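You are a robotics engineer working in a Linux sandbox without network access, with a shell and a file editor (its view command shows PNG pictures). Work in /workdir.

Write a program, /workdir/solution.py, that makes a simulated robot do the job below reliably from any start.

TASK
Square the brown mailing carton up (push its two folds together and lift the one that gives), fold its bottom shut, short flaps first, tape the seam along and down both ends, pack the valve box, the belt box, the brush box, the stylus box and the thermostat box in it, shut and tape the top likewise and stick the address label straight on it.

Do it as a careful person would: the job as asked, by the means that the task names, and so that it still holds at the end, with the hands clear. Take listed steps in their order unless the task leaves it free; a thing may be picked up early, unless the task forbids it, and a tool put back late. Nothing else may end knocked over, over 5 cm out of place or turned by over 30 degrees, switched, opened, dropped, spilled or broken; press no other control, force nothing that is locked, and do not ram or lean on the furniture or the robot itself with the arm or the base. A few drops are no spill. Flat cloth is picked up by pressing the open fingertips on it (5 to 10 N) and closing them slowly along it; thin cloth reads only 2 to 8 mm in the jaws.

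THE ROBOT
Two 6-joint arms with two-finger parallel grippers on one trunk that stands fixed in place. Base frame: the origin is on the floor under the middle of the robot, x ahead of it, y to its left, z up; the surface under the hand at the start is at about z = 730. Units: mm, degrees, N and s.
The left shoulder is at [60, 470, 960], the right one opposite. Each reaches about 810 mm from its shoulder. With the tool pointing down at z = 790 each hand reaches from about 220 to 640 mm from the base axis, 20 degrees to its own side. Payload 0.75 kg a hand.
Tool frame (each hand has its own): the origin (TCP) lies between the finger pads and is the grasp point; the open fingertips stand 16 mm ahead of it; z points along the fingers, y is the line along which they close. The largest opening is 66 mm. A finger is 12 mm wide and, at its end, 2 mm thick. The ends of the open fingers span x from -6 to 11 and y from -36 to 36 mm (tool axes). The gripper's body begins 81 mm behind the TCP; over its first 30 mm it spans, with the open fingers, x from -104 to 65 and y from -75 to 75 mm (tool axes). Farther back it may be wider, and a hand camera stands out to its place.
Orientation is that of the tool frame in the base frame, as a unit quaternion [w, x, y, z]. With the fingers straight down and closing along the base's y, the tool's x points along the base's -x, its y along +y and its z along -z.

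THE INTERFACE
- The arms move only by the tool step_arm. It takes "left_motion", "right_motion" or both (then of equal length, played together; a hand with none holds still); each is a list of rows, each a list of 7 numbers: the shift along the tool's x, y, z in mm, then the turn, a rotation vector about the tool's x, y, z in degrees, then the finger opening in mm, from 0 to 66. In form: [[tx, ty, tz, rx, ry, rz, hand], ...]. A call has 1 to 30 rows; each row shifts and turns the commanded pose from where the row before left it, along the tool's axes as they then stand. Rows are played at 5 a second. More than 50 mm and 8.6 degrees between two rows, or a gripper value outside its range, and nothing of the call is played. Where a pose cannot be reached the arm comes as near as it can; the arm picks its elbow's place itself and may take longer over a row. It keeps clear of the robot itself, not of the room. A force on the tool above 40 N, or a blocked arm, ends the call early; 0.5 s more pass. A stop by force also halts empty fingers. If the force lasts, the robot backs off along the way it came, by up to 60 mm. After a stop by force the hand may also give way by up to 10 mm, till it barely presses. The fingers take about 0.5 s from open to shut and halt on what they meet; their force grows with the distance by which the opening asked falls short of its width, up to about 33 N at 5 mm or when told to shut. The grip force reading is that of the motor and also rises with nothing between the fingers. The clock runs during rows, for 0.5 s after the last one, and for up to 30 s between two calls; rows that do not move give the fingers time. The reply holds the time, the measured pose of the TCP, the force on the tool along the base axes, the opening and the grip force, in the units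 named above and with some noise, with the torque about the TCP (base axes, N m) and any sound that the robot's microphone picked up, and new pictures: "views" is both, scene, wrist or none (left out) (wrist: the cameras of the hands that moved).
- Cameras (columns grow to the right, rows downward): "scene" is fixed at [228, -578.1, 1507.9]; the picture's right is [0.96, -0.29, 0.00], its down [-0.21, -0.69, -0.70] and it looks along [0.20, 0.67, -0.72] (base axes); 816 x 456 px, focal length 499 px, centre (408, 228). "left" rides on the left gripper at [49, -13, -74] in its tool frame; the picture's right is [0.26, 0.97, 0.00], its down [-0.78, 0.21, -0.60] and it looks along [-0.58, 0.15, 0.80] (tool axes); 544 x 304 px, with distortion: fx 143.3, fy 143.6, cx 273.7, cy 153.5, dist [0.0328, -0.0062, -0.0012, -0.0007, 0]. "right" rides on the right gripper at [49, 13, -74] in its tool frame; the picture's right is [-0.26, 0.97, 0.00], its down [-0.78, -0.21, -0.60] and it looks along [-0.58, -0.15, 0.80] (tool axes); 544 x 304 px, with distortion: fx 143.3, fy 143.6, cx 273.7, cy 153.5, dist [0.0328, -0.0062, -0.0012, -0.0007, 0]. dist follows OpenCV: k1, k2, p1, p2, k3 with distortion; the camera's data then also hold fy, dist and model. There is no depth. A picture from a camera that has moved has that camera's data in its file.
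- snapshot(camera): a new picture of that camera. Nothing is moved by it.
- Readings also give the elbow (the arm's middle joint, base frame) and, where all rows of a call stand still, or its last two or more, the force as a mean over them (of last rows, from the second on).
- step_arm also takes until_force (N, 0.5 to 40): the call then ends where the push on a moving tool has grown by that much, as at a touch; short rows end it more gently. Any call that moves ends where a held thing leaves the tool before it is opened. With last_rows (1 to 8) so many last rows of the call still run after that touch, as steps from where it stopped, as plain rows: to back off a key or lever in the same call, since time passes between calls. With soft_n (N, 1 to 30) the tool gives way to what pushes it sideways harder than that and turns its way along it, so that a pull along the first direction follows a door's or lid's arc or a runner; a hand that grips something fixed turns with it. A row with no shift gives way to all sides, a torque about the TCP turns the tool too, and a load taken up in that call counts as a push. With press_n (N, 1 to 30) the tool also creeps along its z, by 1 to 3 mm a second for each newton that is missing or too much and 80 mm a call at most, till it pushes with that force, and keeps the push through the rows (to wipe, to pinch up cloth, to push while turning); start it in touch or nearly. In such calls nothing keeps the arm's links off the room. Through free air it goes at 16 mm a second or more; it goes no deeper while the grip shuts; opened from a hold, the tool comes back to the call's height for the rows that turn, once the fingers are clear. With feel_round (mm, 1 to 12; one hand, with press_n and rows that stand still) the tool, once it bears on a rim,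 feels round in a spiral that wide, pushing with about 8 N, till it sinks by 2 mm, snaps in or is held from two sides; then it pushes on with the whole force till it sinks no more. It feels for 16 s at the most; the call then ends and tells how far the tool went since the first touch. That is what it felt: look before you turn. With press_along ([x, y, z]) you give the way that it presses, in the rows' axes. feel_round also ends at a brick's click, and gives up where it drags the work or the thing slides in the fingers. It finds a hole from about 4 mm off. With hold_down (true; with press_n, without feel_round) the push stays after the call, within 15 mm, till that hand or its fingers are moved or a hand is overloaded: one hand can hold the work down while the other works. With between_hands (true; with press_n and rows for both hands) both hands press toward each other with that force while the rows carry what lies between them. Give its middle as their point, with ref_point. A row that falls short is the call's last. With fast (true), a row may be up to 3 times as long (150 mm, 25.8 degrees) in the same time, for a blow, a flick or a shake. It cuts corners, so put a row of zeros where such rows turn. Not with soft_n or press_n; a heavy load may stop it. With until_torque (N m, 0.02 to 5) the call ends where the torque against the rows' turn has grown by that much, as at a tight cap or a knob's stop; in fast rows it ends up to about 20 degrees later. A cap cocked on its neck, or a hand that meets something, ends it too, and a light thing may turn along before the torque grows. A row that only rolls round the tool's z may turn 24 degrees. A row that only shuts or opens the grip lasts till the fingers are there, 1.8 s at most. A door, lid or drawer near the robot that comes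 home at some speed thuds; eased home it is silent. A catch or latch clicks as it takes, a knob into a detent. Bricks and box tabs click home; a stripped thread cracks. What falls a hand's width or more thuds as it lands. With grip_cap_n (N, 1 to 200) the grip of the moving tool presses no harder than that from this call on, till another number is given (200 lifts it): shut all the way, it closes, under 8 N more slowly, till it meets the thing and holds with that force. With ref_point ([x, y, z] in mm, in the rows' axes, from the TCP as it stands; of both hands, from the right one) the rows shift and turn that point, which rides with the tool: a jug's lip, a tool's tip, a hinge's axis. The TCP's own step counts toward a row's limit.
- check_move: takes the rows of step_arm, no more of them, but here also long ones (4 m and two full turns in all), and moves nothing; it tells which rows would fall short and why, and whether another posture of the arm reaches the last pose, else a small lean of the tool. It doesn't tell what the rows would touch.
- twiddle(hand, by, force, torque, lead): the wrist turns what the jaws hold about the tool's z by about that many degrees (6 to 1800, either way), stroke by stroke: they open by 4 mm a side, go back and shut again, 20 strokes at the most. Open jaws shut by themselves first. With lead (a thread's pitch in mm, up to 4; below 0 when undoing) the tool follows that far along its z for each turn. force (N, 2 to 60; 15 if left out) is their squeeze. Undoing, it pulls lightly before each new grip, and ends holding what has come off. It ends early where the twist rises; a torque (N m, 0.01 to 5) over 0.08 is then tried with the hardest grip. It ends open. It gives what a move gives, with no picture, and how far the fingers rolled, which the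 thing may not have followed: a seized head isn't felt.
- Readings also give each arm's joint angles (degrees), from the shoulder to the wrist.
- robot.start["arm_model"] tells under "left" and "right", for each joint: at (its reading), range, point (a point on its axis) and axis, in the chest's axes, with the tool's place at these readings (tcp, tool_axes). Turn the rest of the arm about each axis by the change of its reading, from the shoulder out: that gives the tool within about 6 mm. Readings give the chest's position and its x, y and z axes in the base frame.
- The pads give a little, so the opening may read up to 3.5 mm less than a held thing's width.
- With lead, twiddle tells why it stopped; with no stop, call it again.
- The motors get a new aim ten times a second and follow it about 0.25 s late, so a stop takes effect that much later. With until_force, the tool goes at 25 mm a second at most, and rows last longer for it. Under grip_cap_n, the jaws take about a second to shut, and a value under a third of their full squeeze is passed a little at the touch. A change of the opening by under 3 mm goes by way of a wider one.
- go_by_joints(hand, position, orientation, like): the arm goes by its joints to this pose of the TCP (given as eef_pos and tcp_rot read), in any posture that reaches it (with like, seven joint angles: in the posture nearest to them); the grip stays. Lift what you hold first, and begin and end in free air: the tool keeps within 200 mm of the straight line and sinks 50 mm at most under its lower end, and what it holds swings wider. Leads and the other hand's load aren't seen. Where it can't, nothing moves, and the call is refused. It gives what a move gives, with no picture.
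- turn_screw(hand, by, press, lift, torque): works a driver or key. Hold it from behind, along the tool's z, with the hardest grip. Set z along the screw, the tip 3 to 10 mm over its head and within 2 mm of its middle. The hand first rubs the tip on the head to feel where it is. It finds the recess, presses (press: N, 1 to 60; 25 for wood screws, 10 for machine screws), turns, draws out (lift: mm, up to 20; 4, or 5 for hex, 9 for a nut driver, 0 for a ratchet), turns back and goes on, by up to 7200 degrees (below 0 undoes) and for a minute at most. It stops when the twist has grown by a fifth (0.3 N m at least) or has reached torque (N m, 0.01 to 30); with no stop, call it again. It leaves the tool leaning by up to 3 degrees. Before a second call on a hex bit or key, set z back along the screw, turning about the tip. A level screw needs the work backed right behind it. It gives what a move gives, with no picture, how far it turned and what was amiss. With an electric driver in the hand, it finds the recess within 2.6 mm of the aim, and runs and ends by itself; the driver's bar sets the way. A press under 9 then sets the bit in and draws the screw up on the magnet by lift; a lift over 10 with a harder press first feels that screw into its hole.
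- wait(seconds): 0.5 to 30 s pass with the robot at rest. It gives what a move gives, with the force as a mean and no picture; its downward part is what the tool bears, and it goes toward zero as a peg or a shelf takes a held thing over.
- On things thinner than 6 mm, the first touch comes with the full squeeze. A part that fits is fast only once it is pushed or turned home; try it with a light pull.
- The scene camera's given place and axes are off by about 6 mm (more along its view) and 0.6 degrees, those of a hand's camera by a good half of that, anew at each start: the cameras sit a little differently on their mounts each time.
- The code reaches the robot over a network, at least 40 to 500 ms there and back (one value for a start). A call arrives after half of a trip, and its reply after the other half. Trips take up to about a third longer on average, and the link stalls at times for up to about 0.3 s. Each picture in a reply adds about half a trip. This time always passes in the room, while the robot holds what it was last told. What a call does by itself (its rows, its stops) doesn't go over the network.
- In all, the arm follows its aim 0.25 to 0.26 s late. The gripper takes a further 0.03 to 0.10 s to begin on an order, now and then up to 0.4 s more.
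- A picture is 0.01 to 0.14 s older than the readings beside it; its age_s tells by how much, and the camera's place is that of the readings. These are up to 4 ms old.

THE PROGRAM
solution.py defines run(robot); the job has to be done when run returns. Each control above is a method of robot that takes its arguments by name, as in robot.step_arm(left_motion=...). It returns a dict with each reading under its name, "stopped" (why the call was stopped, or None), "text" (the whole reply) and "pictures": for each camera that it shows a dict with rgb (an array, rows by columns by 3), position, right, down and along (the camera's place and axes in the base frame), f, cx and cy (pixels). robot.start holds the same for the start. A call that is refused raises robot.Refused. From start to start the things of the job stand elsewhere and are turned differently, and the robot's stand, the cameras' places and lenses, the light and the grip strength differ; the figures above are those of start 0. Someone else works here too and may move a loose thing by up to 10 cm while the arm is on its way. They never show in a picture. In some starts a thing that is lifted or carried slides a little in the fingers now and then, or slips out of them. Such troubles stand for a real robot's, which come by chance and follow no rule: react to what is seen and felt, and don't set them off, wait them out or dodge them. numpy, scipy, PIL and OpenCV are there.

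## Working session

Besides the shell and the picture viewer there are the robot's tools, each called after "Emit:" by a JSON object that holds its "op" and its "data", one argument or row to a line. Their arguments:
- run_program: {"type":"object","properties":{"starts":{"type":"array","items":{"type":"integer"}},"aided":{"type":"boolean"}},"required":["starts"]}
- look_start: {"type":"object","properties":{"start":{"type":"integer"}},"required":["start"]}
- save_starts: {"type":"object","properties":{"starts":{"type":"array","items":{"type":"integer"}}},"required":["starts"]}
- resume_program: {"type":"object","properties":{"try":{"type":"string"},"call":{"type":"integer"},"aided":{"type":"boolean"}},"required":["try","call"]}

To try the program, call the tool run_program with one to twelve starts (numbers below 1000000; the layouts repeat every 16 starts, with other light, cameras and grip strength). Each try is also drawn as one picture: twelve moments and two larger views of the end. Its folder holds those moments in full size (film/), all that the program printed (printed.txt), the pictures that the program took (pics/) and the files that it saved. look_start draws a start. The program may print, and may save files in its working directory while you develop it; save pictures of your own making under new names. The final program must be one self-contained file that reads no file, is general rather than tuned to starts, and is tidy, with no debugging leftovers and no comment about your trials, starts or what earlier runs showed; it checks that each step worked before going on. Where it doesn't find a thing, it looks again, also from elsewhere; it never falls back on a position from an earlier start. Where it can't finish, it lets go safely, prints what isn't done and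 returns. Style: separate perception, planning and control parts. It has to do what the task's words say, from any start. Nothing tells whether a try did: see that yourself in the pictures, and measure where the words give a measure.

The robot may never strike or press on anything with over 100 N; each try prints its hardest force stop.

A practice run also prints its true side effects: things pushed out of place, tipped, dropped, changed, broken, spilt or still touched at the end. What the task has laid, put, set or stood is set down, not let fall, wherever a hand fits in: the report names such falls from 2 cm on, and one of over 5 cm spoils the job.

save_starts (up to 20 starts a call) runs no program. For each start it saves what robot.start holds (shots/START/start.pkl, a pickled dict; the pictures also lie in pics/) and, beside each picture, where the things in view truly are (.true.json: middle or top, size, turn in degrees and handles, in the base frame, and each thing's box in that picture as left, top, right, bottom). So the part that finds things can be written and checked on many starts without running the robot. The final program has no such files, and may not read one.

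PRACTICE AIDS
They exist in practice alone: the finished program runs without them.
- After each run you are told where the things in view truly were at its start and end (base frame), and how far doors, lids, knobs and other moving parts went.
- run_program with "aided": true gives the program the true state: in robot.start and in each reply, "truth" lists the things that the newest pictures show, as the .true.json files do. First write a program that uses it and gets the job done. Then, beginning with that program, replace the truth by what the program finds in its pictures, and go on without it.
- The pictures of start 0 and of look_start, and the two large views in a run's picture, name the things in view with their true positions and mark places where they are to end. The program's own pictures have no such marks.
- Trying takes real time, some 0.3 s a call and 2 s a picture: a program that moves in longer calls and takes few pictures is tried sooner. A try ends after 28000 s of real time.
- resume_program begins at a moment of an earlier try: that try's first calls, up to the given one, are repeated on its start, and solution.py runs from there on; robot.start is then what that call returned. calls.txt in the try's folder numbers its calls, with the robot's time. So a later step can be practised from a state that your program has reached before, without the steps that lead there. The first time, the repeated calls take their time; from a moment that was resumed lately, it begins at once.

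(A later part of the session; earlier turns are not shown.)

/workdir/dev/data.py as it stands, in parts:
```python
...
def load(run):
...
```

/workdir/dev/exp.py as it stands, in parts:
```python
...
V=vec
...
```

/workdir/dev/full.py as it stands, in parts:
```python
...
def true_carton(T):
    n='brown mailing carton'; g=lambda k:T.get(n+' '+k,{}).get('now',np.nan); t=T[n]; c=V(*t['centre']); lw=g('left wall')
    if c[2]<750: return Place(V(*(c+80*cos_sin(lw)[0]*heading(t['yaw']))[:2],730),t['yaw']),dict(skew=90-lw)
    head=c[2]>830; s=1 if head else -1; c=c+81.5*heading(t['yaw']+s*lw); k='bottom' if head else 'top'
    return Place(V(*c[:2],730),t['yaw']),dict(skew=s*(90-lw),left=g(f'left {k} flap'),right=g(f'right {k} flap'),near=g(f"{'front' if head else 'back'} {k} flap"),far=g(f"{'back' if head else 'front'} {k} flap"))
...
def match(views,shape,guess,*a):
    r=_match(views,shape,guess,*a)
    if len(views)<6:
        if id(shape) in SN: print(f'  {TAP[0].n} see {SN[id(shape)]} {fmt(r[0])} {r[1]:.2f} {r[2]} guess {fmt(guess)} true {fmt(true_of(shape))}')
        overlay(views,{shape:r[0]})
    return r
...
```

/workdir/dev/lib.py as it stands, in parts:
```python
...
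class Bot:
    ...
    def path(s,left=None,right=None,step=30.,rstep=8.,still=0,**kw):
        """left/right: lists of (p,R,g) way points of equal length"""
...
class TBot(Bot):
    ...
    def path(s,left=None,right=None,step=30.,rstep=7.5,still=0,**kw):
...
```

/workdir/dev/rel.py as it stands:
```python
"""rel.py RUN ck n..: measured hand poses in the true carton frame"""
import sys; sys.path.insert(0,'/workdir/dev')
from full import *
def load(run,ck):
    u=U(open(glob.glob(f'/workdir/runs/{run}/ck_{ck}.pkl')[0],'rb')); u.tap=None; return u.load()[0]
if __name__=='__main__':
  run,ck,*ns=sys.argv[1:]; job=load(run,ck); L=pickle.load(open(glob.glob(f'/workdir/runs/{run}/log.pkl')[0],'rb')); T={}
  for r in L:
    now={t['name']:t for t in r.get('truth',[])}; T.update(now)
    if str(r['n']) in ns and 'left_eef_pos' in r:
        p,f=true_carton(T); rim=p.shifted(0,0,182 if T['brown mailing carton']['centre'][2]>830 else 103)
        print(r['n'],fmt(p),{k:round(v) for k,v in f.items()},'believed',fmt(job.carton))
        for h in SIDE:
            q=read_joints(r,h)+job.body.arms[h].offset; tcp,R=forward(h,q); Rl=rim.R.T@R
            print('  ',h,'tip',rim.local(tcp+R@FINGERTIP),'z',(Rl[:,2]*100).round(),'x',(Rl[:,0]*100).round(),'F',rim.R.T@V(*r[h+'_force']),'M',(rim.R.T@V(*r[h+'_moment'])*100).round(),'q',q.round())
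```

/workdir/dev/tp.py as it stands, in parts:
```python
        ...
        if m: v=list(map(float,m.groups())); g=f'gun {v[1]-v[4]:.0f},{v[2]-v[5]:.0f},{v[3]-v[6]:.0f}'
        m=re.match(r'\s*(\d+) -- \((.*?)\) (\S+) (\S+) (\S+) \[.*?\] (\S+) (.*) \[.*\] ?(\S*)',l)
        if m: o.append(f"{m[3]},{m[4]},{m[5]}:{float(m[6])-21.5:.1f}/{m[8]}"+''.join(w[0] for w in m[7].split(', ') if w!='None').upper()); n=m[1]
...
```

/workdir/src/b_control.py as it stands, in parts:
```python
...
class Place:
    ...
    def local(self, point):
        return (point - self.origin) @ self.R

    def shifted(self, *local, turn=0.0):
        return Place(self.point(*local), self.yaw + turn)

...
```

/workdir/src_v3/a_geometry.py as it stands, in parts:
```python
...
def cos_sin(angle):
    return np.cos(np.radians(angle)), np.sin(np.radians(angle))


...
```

```bash
cd /workdir/dev; cat gunlog.py; python3 gunlog.py 070_start23 165 195; echo; python3 gunlog.py 070_start27 160 190
```

```text
import sys; sys.path.insert(0,'/workdir/dev')
from full import *
def show(run,a=0,b=9999):
    L=pickle.load(open(glob.glob(f'/workdir/runs/{run}/log.pkl')[0],'rb')); T={}
    for r in L:
        now={t['name']:t for t in r.get('truth',[])}; T.update(now)
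        if a<=r['n']<=b and r.get('call')=='step_arm' and 'red tape gun' in now and 'brown mailing carton' in T:
            p,f=true_carton(T); rim=p.shifted(0,0,182 if T['brown mailing carton']['centre'][2]>830 else 103)
            t=now['red tape gun']; d=rim.R.T@(V(*t['handles'][0])-V(*t['centre'])); c=rim.local(V(*t['centre']))
            Ln=np.degrees(np.arctan2(-d[0],d[2]))-10.6; co,s=cos_sin(Ln); ro=V(c[0]+141*s-48*co,c[1]-1.5*d[1],c[2]-141*co-48*s)
            if ro[2]<120 and abs(ro[1])<150: print(r['n'],ro.round().astype(int),'lean %.0f side %.0f yaw %.0f'%(Ln,np.degrees(d[1]/np.linalg.norm(d)),t['yaw']-p.yaw),r['right_grip_width'],fmt(p),r.get('heard',''))
if __name__=='__main__': show(sys.argv[1],*map(int,sys.argv[2:]))
169 [172  -6  45] lean -8 side -2 yaw 163 21.8 (417,-39,-54.0) 
170 [150  -6 -24] lean -8 side -2 yaw 164 21.8 (417,-39,-54.0) 
171 [148  -4 -55] lean -8 side -2 yaw 161 21.8 (417,-39,-54.0) 
172 [127   0 -62] lean -4 side -3 yaw 141 24.2 (417,-39,-54.0) 
173 [126   1 -65] lean -2 side -3 yaw 122 24.9 (417,-39,-54.0) 
174 [128   0 -65] lean -0 side -2 yaw 95 25.4 (417,-39,-54.0) 
175 [127   1 -65] lean 1 side -2 yaw 60 26.1 (417,-39,-54.0) 
176 [129   1 -67] lean 4 side -2 yaw 38 26.5 (417,-39,-54.0) 
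177 [127   0 -48] lean 4 side -2 yaw 30 26.8 (417,-39,-54.0) rip
178 [128  -1 -29] lean 4 side -1 yaw 25 27.0 (417,-39,-54.0) rip
179 [119   8   8] lean -9 side -4 yaw 152 21.7 (417,-39,-54.0) 
180 [91  7 14] lean -10 side -4 yaw 153 21.6 (417,-39,-54.0) 
181 [14 -4 13] lean -18 side -0 yaw 175 24.8 (417,-39,-54.0) rip, rip
182 [-27   0  13] lean -18 side -1 yaw 175 24.5 (417,-39,-54.0) rip
183 [-28   1  13] lean -18 side -1 yaw 175 24.5 (417,-39,-54.0) 
184 [-29  -1  14] lean -18 side -0 yaw 175 24.5 (417,-39,-54.0) 
185 [-77   4  14] lean -13 side -0 yaw 173 24.5 (417,-39,-54.0) rip, rip
186 [-100    4   14] lean 0 side 1 yaw 23 24.4 (417,-39,-54.0) rip
187 [-91  -1  14] lean 35 side 3 yaw -4 22.4 (417,-39,-54.0) rip
188 [-130   -1  -20] lean 51 side 5 yaw -6 21.9 (417,-39,-54.0) rip
189 [-127    7  -38] lean 44 side 6 yaw -8 24.2 (418,-39,-54.0) 
190 [-126    6  -61] lean 44 side 6 yaw -8 24.4 (418,-39,-54.0) snap
191 [-128    2  -78] lean 44 side 6 yaw -8 24.4 (418,-39,-54.0) 
192 [-152    2  -71] lean 25 side 2 yaw -3 24.5 (418,-39,-54.0) 
193 [-102   15   61] lean -0 side -3 yaw 94 21.8 (418,-39,-54.0) 
194 [-103   14   61] lean -0 side -3 yaw 96 21.8 (419,-39,-54.0) 
195 [-102   13   61] lean -0 side -3 yaw 95 21.8 (419,-39,-54.0) 

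160 [ 524  -87 -226] lean 79 side -48 yaw 48 44.6 (384,-38,-54.0) 
161 [ 525  -89 -226] lean 79 side -49 yaw 48 22.8 (384,-38,-54.0) 
168 [178  11  37] lean -8 side -1 yaw 174 21.6 (384,-38,-54.0) 
169 [150  12 -24] lean -8 side -2 yaw 169 21.6 (384,-38,-54.0) 
170 [148  11 -53] lean -8 side -2 yaw 168 21.6 (384,-38,-54.0) 
171 [128  14 -59] lean -5 side -2 yaw 163 23.5 (384,-38,-54.0) 
172 [129  10 -41] lean -4 side -1 yaw 168 23.6 (384,-38,-54.0) rip
173 [128   8 -22] lean -5 side -1 yaw 168 23.8 (384,-37,-54.0) rip
174 [122  18  10] lean -7 side -3 yaw 158 22.0 (384,-37,-54.0) 
175 [92 18 14] lean -9 side -3 yaw 159 21.6 (384,-38,-54.0) 
176 [50  8 14] lean -8 side -1 yaw 172 21.8 (384,-38,-54.0) snap, rip
177 [ 9  7 13] lean -7 side -1 yaw 172 21.8 (384,-38,-54.0) rip
178 [ 9  7 13] lean -7 side -1 yaw 173 21.8 (384,-38,-54.0) 
179 [ 7  5 14] lean -8 side -0 yaw 173 21.8 (384,-38,-54.0) 
180 [-38   1  14] lean -2 side 0 yaw 166 21.8 (384,-38,-54.0) rip, rip
181 [-58   0  15] lean 14 side 1 yaw -3 21.9 (384,-38,-54.0) rip
182 [-86  -5  15] lean 35 side 2 yaw -3 22.0 (384,-38,-54.0) rip
183 [-130   -2  -21] lean 51 side 1 yaw -2 21.7 (384,-38,-54.0) rip
184 [-125    2  -33] lean 48 side 3 yaw -3 23.2 (386,-38,-54.0) rip
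185 [-123    2  -56] lean 48 side 3 yaw -4 23.3 (386,-38,-54.0) rip
186 [-126   -1  -77] lean 47 side 3 yaw -3 23.3 (387,-38,-54.0) 
187 [-143   -2  -69] lean 28 side 1 yaw -3 23.7 (387,-38,-53.0) 
188 [-124   10   65] lean -5 side -1 yaw 165 22.8 (387,-39,-53.0) snap
189 [-123   11   64] lean -6 side -2 yaw 164 22.7 (387,-38,-53.0) 
190 [-122   13   64] lean -5 side -2 yaw 162 22.7 (387,-38,-53.0) 
```

```bash
cd /workdir/dev; cat pics.py; ls ../runs/070_start23 ../runs/070_start23/pics | head -80
```

```text
"""pics.py scale cols RUN:n[,n..] ... : raw pictures from logs; n may carry a crop x0,y0,x1,y1 after @"""
import sys,glob,pickle,cv2,numpy as np; sys.path.insert(0,'/workdir/dev')
s=float(sys.argv[1]); cols=int(sys.argv[2]); ims=[]
for a in sys.argv[3:]:
    a,*crop=a.split('@'); run,ns=a.split(':'); L={r['n']:r for r in pickle.load(open(glob.glob(f'/workdir/runs/{run}/log.pkl')[0],'rb'))}
    for n in map(int,ns.split(',')):
        for c,p in L[n].get('pictures',{}).items():
            i=p['rgb'][...,::-1]
            if crop: x0,y0,x1,y1=map(int,crop[0].split(',')); i=i[y0:y1,x0:x1]
            i=cv2.resize(i,None,fx=s,fy=s,interpolation=cv2.INTER_CUBIC if s>1 else cv2.INTER_AREA); cv2.putText(i,f'{run[-7:]} {n} {c}',(2,12),0,.45,(0,255,255),1); ims.append(i)
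h=max(i.shape[0] for i in ims); w=max(i.shape[1] for i in ims); ims=[np.pad(i,((0,h-i.shape[0]),(0,w-i.shape[1]),(0,0))) for i in ims]
while len(ims)%cols: ims.append(ims[0]*0)
cv2.imwrite('/workdir/viz/m.png',np.vstack([np.hstack(ims[i:i+cols]) for i in range(0,len(ims),cols)]))
../runs/070_start23:
calls.txt
ck_0.pkl
ck_1.pkl
ck_10.pkl
ck_11.pkl
ck_12.pkl
ck_13.pkl
ck_14.pkl
ck_15.pkl
ck_16.pkl
ck_16_547.pkl
ck_2.pkl
ck_3.pkl
ck_4.pkl
ck_5.pkl
ck_6.pkl
ck_6_223.pkl
ck_6_295.pkl
ck_7.pkl
ck_8.pkl
ck_9.pkl
dev.txt
film
film.png
log.pkl
o039.jpg
o045.jpg
o054.jpg
o060.jpg
o076.jpg
o090.jpg
o102.jpg
o114.jpg
o130.jpg
o144.jpg
o152.jpg
o155.jpg
o160.jpg
o208.jpg
o212.jpg
o216.jpg
o230.jpg
o233.jpg
o238.jpg
o299.jpg
o313.jpg
o320.jpg
o323.jpg
o328.jpg
o383.jpg
o399.jpg
o411.jpg
o414.jpg
o419.jpg
o434.jpg
o439.jpg
o454.jpg
o459.jpg
o473.jpg
o478.jpg
o493.jpg
o498.jpg
o514.jpg
o525.jpg
o551.jpg
pics
printed.txt
solution.py
v149_sceneheld.png
v227_sceneheld.png
v317_sceneheld.png
v507_scenethermostat.png

../runs/070_start23/pics:
000_left.json
000_left.png
000_right.json
000_right.png
000_scene.json
```

```bash
cd /workdir/dev; python3 - <<'E'
import sys,glob,pickle; sys.path.insert(0,'/workdir/dev')
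from full import *
for run,a,b in (('070_start23',200,218),('070_start27',195,213)):
    L=pickle.load(open(f'/workdir/runs/{run}/log.pkl','rb'))
    print([(r['n'],list(r.get('pictures',{}))) for r in L if a<=r['n']<=b and r.get('pictures')])
    names=set()
    for r in L:
        for t in r.get('truth',[]): 
            if 'tape' in t['name'] and 'gun' not in t['name']: names.add(t['name']); print(r['n'],t) if r['n']%50==0 else 0
    print(names)
E
cat ../runs/070_start23/printed.txt | tail -30
```

```text
[(207, ['left']), (208, ['right']), (211, ['left']), (212, ['right']), (215, ['left']), (216, ['right']), (217, ['scene'])]
set()
[(202, ['left']), (203, ['right']), (206, ['left']), (207, ['right']), (210, ['left']), (211, ['right']), (212, ['scene'])]
set()
trouble 216 the tape does not cover the seam and its ends
trouble 275 the tape gun does not get round the corner
trouble 534 a long flap does not go down
trouble 560 a long flap does not go down
```

```bash
cd /workdir/dev; python3 pics.py 1.3 2 070_start23:207,208,211,212 070_start27:202,203
```

```text
(no output)
```

View /workdir/viz/m.png

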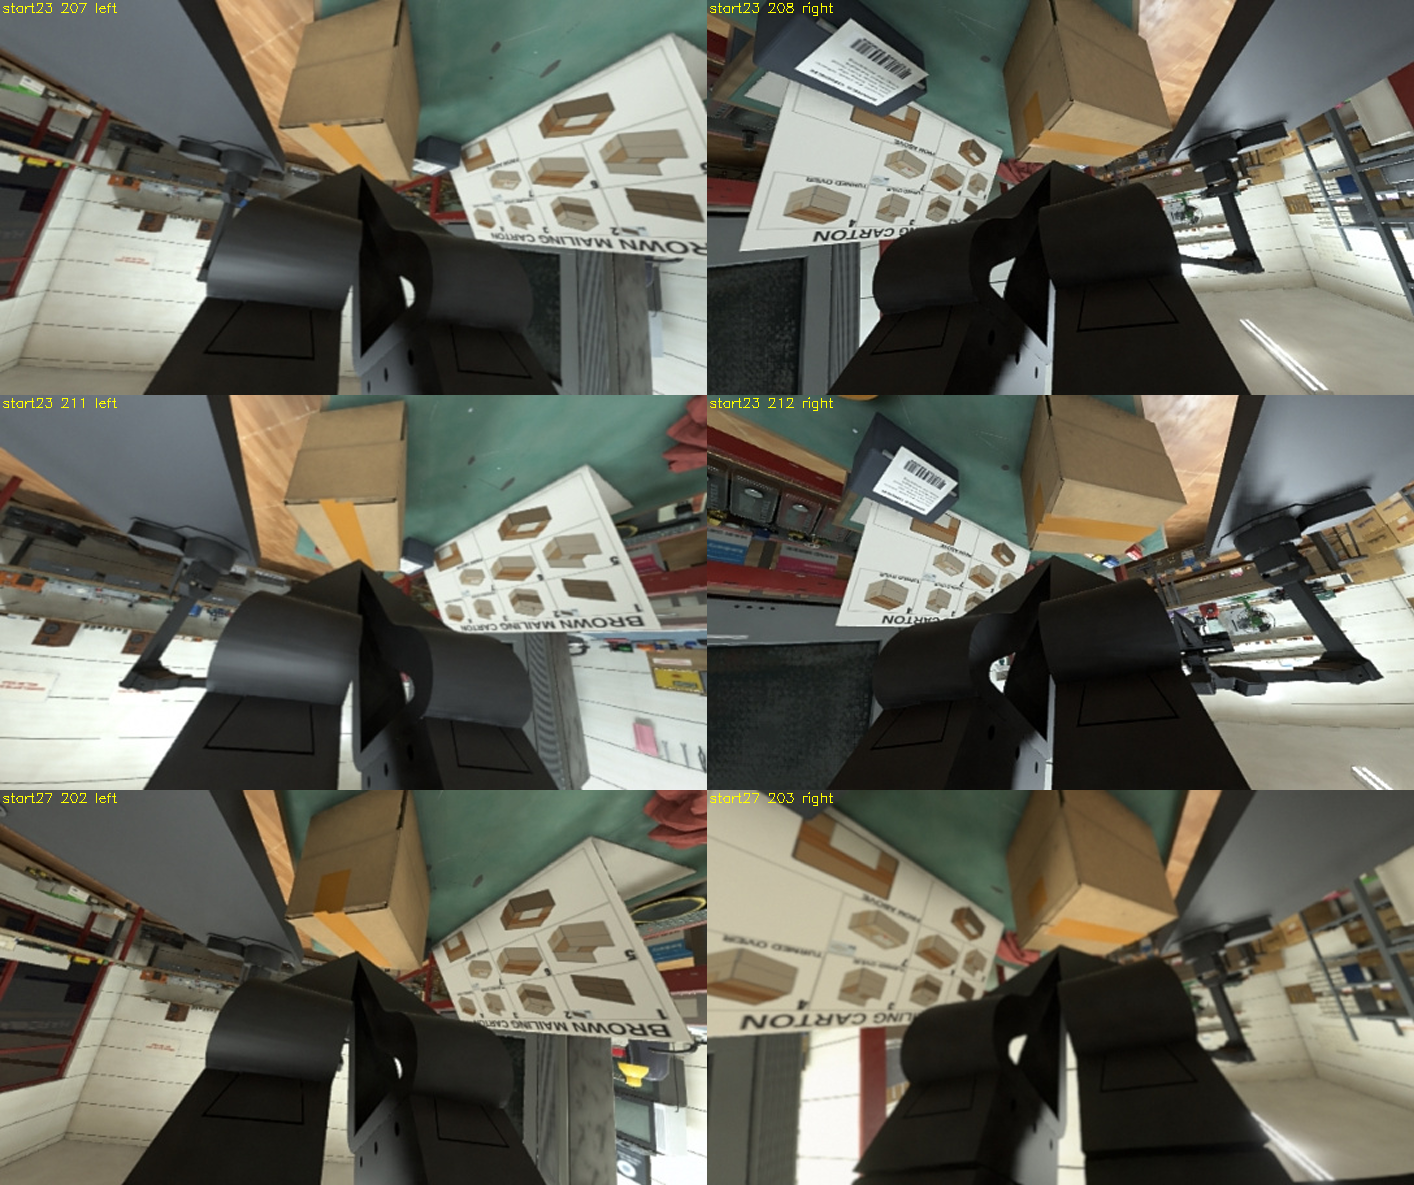

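```bash
cd /workdir/dev; cat ob.py; python3 ob.py 070
```

```text
"""ob.py RUN..: the over-bend: fingertip against the carton's upper right corner"""
from rel import *
import re
for d in sorted(sum((glob.glob(f'/workdir/runs/{a}*') for a in sys.argv[1:]),[])):
    run=d.split('/')[-1]; job=load(run,1); T={}; ups=[int(m) for m in re.findall(r'(\d+) -- up',open(d+'/dev.txt').read())][:1]; print(run)
    for r in pickle.load(open(d+'/log.pkl','rb')):
        T.update({t['name']:t for t in r.get('truth',[])})
        if ups and ups[0]-1<=r['n']<=ups[0]+2 and 'left_eef_pos' in r:
            t=T['brown mailing carton']; P0=Place(V(*t['centre'][:2],730),t['yaw']); lw=T['brown mailing carton left wall']['now']; c,s=cos_sin(lw); corner=V(113.5+163*c,0,163*s+3); o=[]
            for h in SIDE:
                tcp,R=forward(h,read_joints(r,h)+job.body.arms[h].offset); o+=[h[0],(P0.local(tcp+R@TIP_EDGE)-(corner if h=='right' else -113.5*X)).round(),'p%.0f'%np.degrees(np.arcsin(-R[2,2])),(V(*r[h+'_force'])@P0.R).round()]
            print('  ',r['n'],'y',t['centre'][1],'wall %.0f'%lw,*o)
070_start18
   51 y -4.0 wall 93 l [ 5. -5. 12.] p45 [-11.  -2.  20.] r [-2. -9.  1.] p54 [ 6. -4.  3.]
   52 y -4.0 wall 94 l [ 4. -5. 11.] p44 [-13.  -3.  14.] r [-3. -8.  1.] p55 [ 21. -10.  18.]
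   53 y -4.0 wall 95 l [-84. -13. 229.] p50 [ 1. -0. -5.] r [-7. -9.  2.] p55 [ 4. -0. 10.]
   54 y 134.0 wall 82 l [ 54. -11. 230.] p50 [ 1. -0. -4.] r [ -7. -13. -62.] p69 [ 8. -4.  2.]
070_start20
   89 y -12.0 wall 93 l [ 4. -0. 12.] p45 [-13.  -4.  27.] r [-6. -3.  1.] p54 [ 6. -4.  3.]
   90 y -12.0 wall 94 l [ 4. -1. 12.] p45 [-15.  -5.  23.] r [-7. -3.  2.] p55 [15. -9. 18.]
   91 y -11.0 wall 95 l [-85.  -3. 227.] p50 [ 1.  0. -4.] r [-11.  -4.   2.] p55 [ 2. -1. 10.]
   92 y 6.0 wall 135 l [-68.  -2. 229.] p50 [-0. -1. -4.] r [  5.  -5. -10.] p68 [ 9. -5.  5.]
070_start21
   64 y 2.0 wall 94 l [ 9.  3. 11.] p45 [-16.  -8.  24.] r [ 5. -2.  2.] p54 [ 6. -4.  0.]
   65 y 2.0 wall 95 l [ 9.  3. 11.] p45 [-17.  -7.  20.] r [ 5. -0.  1.] p55 [ 16. -10.  14.]
   66 y 2.0 wall 96 l [-77.   1. 229.] p50 [ 1.  0. -3.] r [-0. -2.  2.] p55 [ 3. -3.  9.]
   67 y 19.0 wall 96 l [-61.  -1. 231.] p50 [ 1.  1. -3.] r [-87.  -3. -53.] p68 [10. -6.  8.]
070_start23
   66 y 11.0 wall 92 l [ 8.  7. 11.] p45 [-11.  -3.  23.] r [ 1. -2.  2.] p55 [ 6. -6.  0.]
   67 y 11.0 wall 94 l [ 8.  7. 11.] p45 [-11.  -3.  20.] r [ 1. -1.  2.] p55 [ 12. -10.  13.]
   68 y 12.0 wall 94 l [-79.   2. 229.] p50 [ 0. -0. -4.] r [-2. -1.  2.] p55 [ 4. -3.  9.]
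   69 y 28.0 wall 94 l [-64.   1. 230.] p50 [ 0.  1. -3.] r [-89.  -1. -58.] p68 [ 8. -7.  2.]
070_start24
   63 y 15.0 wall 94 l [ 8. -2. 12.] p45 [-14.  -6.  21.] r [ 6. -4.  2.] p55 [ 9. -5.  4.]
   64 y 15.0 wall 95 l [ 8. -2. 12.] p45 [-12.  -4.  16.] r [ 5. -3.  1.] p55 [ 19. -11.  17.]
   65 y 15.0 wall 97 l [-79.  -7. 230.] p50 [-0. -0. -4.] r [ 1. -3.  1.] p55 [ 3. -1.  9.]
   66 y 136.0 wall 88 l [ 41.  -3. 232.] p50 [ 2.  1. -4.] r [ -4. -13. -66.] p69 [ 9. -7. -0.]
070_start25
   65 y 6.0 wall 93 l [ 9.  6. 11.] p45 [-10.  -2.  20.] r [ 4. -3.  2.] p55 [ 6. -3.  2.]
   66 y 6.0 wall 94 l [ 8.  7. 11.] p45 [-11.  -2.  16.] r [ 4. -2.  2.] p55 [20. -8. 18.]
   67 y 6.0 wall 96 l [-81.   3. 229.] p50 [ 0. -0. -4.] r [-1. -2.  2.] p55 [ 5. -3.  8.]
   68 y 123.0 wall 91 l [ 36.   2. 231.] p50 [-0.  0. -4.] r [  2.  -4. -62.] p69 [ 9. -5.  1.]
070_start26
   65 y 20.0 wall 92 l [ 7. 12. 12.] p45 [-9. -5. 18.] r [0. 0. 2.] p54 [ 6. -6.  2.]
   66 y 20.0 wall 94 l [ 7. 11. 12.] p45 [-9. -4. 13.] r [1. 0. 1.] p55 [ 14. -11.  16.]
   67 y 20.0 wall 95 l [-78.   6. 229.] p51 [ 1.  0. -4.] r [-4.  0.  2.] p55 [ 4. -3. 11.]
   68 y 49.0 wall 95 l [-50.   6. 230.] p50 [ 2.  0. -4.] r [-76.   1. -61.] p68 [10. -7.  1.]
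070_start27
   65 y 12.0 wall 93 l [ 3.  5. 11.] p45 [-11.  -2.  19.] r [-0.  3.  2.] p55 [ 8. -5.  2.]
   66 y 12.0 wall 94 l [ 3.  4. 10.] p45 [-11.  -1.  12.] r [-0.  4.  2.] p55 [ 23. -14.  18.]
   67 y 12.0 wall 96 l [-84.   3. 229.] p50 [ 1.  0. -4.] r [-4.  2.  2.] p55 [ 4. -2. 10.]
   68 y 30.0 wall 135 l [-66.  -0. 230.] p50 [ 0. -0. -3.] r [ 8.  2. -7.] p68 [10. -5.  7.]
```

```bash
cd /workdir/dev; cat > gv.py <<'E'
"""gv.py RUNPREFIX..: true roller (u,v,z,lean) at each roll mark beside the believed v"""
import sys; sys.path.insert(0,'/workdir/dev')
from full import *
import re
for d in sorted(sum((glob.glob(f'/workdir/runs/{a}*') for a in sys.argv[1:]),[])):
    try: L=pickle.load(open(d+'/log.pkl','rb'))
    except Exception: continue
    T={}; R={}
    for r in L:
        now={t['name']:t for t in r.get('truth',[])}; T.update(now)
        if 'red tape gun' in now and 'brown mailing carton' in T and T['brown mailing carton']['centre'][2]>750:
            p,f=true_carton(T); rim=p.shifted(0,0,182 if T['brown mailing carton']['centre'][2]>830 else 103)
            t=now['red tape gun']; dd=rim.R.T@(V(*t['handles'][0])-V(*t['centre'])); c=rim.local(V(*t['centre']))
            Ln=np.degrees(np.arctan2(-dd[0],dd[2]))-10.6; co,s=cos_sin(Ln); R[r['n']]=(c[0]+141*s-48*co,c[1]-1.5*dd[1],c[2]-141*co-48*s,Ln)
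    o=[]
    for l in open(d+'/dev.txt'):
        m=re.match(r'\s*(\d+) -- \((.*?)\) (\S+) (\S+) (\S+) \[.*?\] (\S+) (.*) \[.*\] ?(\S*)',l)
        if m:
            n=int(m[1]); k=R.get(n)
            if k: o.append('%.0f,%.0f,%.0f/%.0f'%k+''.join(w[0] for w in m[7].split(', ') if w!='None').upper())
        if o and ('taped' in l or 'Trouble' in l): print(d[-11:].replace('_start',' '),n,l.strip()[:14],'\n  ',*o); o=[]
E
python3 gv.py 064 065 069 070
```

```text
/064 2 244 taped 0.00 
   128,-7,-66/-5 127,-5,-46/-5R 129,-4,-27/-5R 127,9,4/-6 122,10,7/-6R 88,9,14/-9 35,-4,13/-13RR -9,-6,13/-12R -56,-6,13/-7RR -70,-6,14/15 -76,-6,14/39R -102,-4,15/60R -102,-6,16/62 -65,-4,15/67R -57,-7,16/71R -51,-10,15/76 -49,-10,15/78 -46,-13,16/81 -45,-12,16/82
065 25 188 taped 1.00 
   126,5,-61/-4 127,6,-40/-4R 131,3,-22/-3R 115,9,13/-9 90,10,14/-9 42,-3,13/-9RR 2,-6,14/-8R -48,-7,13/-3RR -61,-11,14/15R -85,-13,15/38R -136,-12,-22/51R -126,-8,-31/50R -125,-6,-54/50 -125,-12,-75/49
070 20 217 taped 1.00 
   127,-1,-60/-4 127,-3,-63/-3 129,-1,-64/-0 126,0,-65/1 127,-2,-66/3 128,-3,-46/3R 127,1,-27/4R 122,10,8/-8 93,10,14/-9 24,-6,13/-15RR -20,-3,13/-15RR -71,-2,14/-11R -88,-2,14/6R -88,-8,15/36 -133,-9,-18/51R -127,-4,-32/47R -127,-11,-63/45 -127,-11,-77/45
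070 21 185 taped 1.00 
   130,-0,-55/-5R 130,-1,-37/-4R 128,-0,-17/-5R 116,6,15/-8 92,7,16/-8 52,-4,14/-7RR 10,-4,14/-6R -39,-4,14/-1RR -59,-6,14/15R -89,-9,15/36R -129,-10,-19/52R -125,-3,-27/51R -126,-2,-54/50R -126,-4,-74/50
070 23 191 taped 0.00 
   127,0,-62/-4 126,1,-65/-2 128,0,-65/-0 127,1,-65/1 129,1,-67/4 127,-0,-48/4R 128,-1,-29/4R 119,8,8/-9 91,7,14/-10 14,-4,13/-18RR -27,0,13/-18R -77,4,14/-13RR -100,4,14/0R -91,-1,14/35R -130,-1,-20/51R -127,7,-38/44 -126,6,-61/44S -128,2,-78/44
070 23 275 Trouble with " 
   126,6,-65/-3 127,6,-69/-1 128,7,-71/1 126,6,-72/2 127,8,-50/3 127,7,-31/3R 125,14,3/-6 123,13,6/-4R 120,10,8/-2 121,11,8/-1 121,12,9/1 60,11,20/-10 3,-3,14/-21RR -39,-2,13/-20RR -91,-2,14/-16R -125,-4,-7/-3RSRS -125,-4,-18/24RS -137,-4,-43/45 -146,-3,-45/45 -154,-3,-46/45 -162,-4,-49/44 -170,-4,-51/45 -178,-4,-52/45
070 23 366 taped 1.00 
   128,3,-66/-3 128,3,-68/-1 127,4,-67/-0 128,5,-68/2 127,5,-68/3 126,-0,-49/4R 129,2,-29/5R 124,10,6/-7 87,8,14/-9R 14,-2,13/-18RR -28,0,13/-17R -75,2,14/-13RR -98,4,14/1R -93,-0,15/34R -131,4,-18/51R -126,9,-37/45 -126,5,-53/43 -126,5,-53/42S -125,5,-53/41 -126,4,-53/40 -126,6,-53/39 -128,6,-65/38 -138,5,-81/38 -137,4,-87/38
070 26 189 taped 1.00 
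   129,13,-61/-4 130,11,-40/-4R 129,14,-20/-4R 119,21,11/-8 90,18,14/-10 43,1,13/-11R 1,-1,13/-10R -48,-2,14/-5RR -61,-1,14/12R -90,-9,15/33R -128,-9,-16/51R -125,-8,-31/46 -125,-9,-55/46R -127,-9,-75/45
070 27 186 taped 0.57 
   128,14,-59/-5 129,10,-41/-4R 128,8,-22/-5R 122,18,10/-7 92,18,14/-9 50,8,14/-8SR 9,7,13/-7R -38,1,14/-2RR -58,-0,15/14R -86,-5,15/35R -130,-2,-21/51R -125,2,-33/48R -123,2,-56/48R -126,-1,-77/47
070 27 262 taped 1.00 
   129,5,-62/-5 128,5,-41/-4R 129,5,-24/-3R 122,9,10/-7R 94,7,14/-9 48,6,14/-9R 6,3,14/-8R -43,2,14/-3RR -54,4,15/14 -88,-1,15/35R -126,-1,-17/52R -125,5,-31/47R -124,2,-57/47 -123,2,-76/47
```

```bash
cd /workdir/runs; grep -B3 -A4 "has been moved" 07*/dev.txt 06[4-9]*/dev.txt | grep -v "STEP" | cut -c1-190 | head -70; grep -A3 -B4 "does not lie right" 070*21/dev.txt | cut -c1-200
```

```text
070_start20/dev.txt-  46 -- slid l dp [ 5. -2.  3.] F [0. 3. 7.] 0.0 r dp [ 0. -0.  2.] F [4. 4. 1.] 0.0
070_start20/dev.txt-  52 see FLAT (337,-102,-88.7) 0.99 199 guess (335,-107,-86.8) true (336,-105,-88.0)
070_start20/dev.txt-  58 see FLAT (335,-110,-86.4) 0.87 122 guess (337,-102,-88.5) true (336,-105,-88.0)
070_start20/dev.txt:Trouble with "square the carton up": it has been moved
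070_start20/dev.txt-   at ['square:132', 'square_up:155', '<lambda>:132', 'last_look:100'] call 58
070_start20/dev.txt-   lB=0 rB=0 fT=0 lT=0 bW=178 lW=2 rW=2
070_start20/dev.txt-  77 carton NOT FOUND true (339,-105,-88.0) 88
--
070_start27/dev.txt-  332 see belt (477,344,16.6) 0.74 49 guess (478,346,16.1) true (475,346,16.0)
070_start27/dev.txt-  337 see belt (454,365,200.3) 1.00 45 guess (477,344,196.6) true (451,365,21.0)
070_start27/dev.txt:Trouble with "pack the belt box": it has been moved
070_start27/dev.txt-   at ['pack:220', 'pick:349', '<lambda>:220', 'last_look:100'] call 337
070_start27/dev.txt-   fB=90 lB=90 fT=-52 lT=0 rT=0 lW=88
070_start27/dev.txt-  348 see belt (454,365,20.8) 0.55 36 guess (477,344,16.6) true (451,365,21.0)
--
064_start12/dev.txt-  293 carton (421,-9,-62.9) 2 56 90 0.81 97 guess (386,-38,-54.6) true (423,-9,-63.0) 2 95 92 53 20
064_start12/dev.txt-  296 see GUN (370,-448,-4.5) 0.52 56 guess (347,-447,-5.1) true (359,-447,-5.0)
064_start12/dev.txt-  301 see GUN (349,-446,-5.3) 0.84 68 guess (370,-448,-4.5) true (359,-447,-5.0)
064_start12/dev.txt:Trouble with "tape the bottom": it has been moved
064_start12/dev.txt-   at ['tape:184', 'take_gun:402', '<lambda>:184', 'last_look:99'] call 301
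064_start12/dev.txt-   bB=20 fB=53 lB=95 rB=92 fT=0 bW=92 lW=88
064_start12/dev.txt-STOPPED 302
--
065_start18/dev.txt-  174 carton (390,-35,-55.2) 2 90 56 0.79 131 guess (390,-35,-54.7) true (397,-36,-54.0) 2 95 94 90 90
065_start18/dev.txt-  177 see GUN (496,-528,28.6) 0.67 28 guess (357,-432,4.0) true (501,-443,-88.0)
065_start18/dev.txt-  182 see GUN (513,-530,35.9) 0.09 5 guess (496,-528,28.6) true (501,-443,-88.0)
065_start18/dev.txt:Trouble with "tape the bottom": it has been moved
065_start18/dev.txt-   at ['tape:188', 'take_gun:410', '<lambda>:188', 'last_look:100'] call 182
065_start18/dev.txt-   bB=90 fB=90 lB=95 rB=94 lT=0 bW=92 lW=88
065_start18/dev.txt-  198 carton (389,-30,-55.5) 1 47 55 0.88 255 guess (390,-35,-54.7) true (396,-32,-55.0) 2 95 94 53 53
--
065_start18/dev.txt-  206 carton (388,-31,-56.8) 0 90 60 0.78 116 guess (389,-30,-55.5) true (396,-32,-55.0) 2 95 94 90 90
065_start18/dev.txt-  209 see GUN (554,-484,33.6) 0.55 50 guess (496,-528,28.6) true (501,-443,-88.0)
065_start18/dev.txt-  214 see GUN (567,-468,33.5) 0.11 9 guess (554,-484,33.6) true (501,-443,-88.0)
065_start18/dev.txt:Trouble with "tape the bottom": it has been moved
065_start18/dev.txt-   at ['tape:188', 'take_gun:410', '<lambda>:188', 'last_look:100'] call 214
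065_start18/dev.txt-   bB=90 fB=90 lB=95 rB=94 lT=0 bW=92 lW=88
065_start18/dev.txt-  230 carton (388,-27,-55.8) 2 51 62 0.92 261 guess (389,-30,-55.5) true (394,-28,-55.0) 2 95 94 53 53
--
065_start18/dev.txt-  243 see GUN (552,-482,36.1) 0.44 33 guess (554,-484,33.6) true (501,-443,-88.0)
065_start18/dev.txt-  246 see GUN (621,-390,84.2) 0.65 32 guess (554,-484,33.6) true (501,-443,-88.0)
065_start18/dev.txt-  251 see GUN (634,-397,89.0) 0.13 2 guess (621,-390,84.2) true (501,-443,-88.0)
065_start18/dev.txt:Trouble with "tape the bottom": it has been moved
065_start18/dev.txt-   at ['tape:188', 'take_gun:410', '<lambda>:188', 'last_look:100'] call 251
065_start18/dev.txt-   bB=90 fB=90 lB=95 rB=94 lT=0 bW=92 lW=88
065_start18/dev.txt-STOPPED 252
  268 -- belt l dp [1. 0. 0.] F [ 0. -2.  2.] 52.6 r dp [-1. -3. -3.] F [ 1.  1. -1.] 0.1
STEP 11 pack the brush box call 271 t=540
  274 see brush (411,283,-9.9) 0.74 40 guess (410,283,-8.7) true (404,289,172.0)
  277 see brush (407,293,-8.0) 0.98 53 guess (411,283,-9.9) true (398,305,173.0)
Trouble with "pack the brush box": it does not lie right in the fingers
   at ['pack:220', 'pick:354', 'check_grip:332'] call 279
   bB=90 fB=90 lB=90 fT=-51 lT=0 rT=0 lW=88
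STEP 11 pack the brush box call 288 t=560
```

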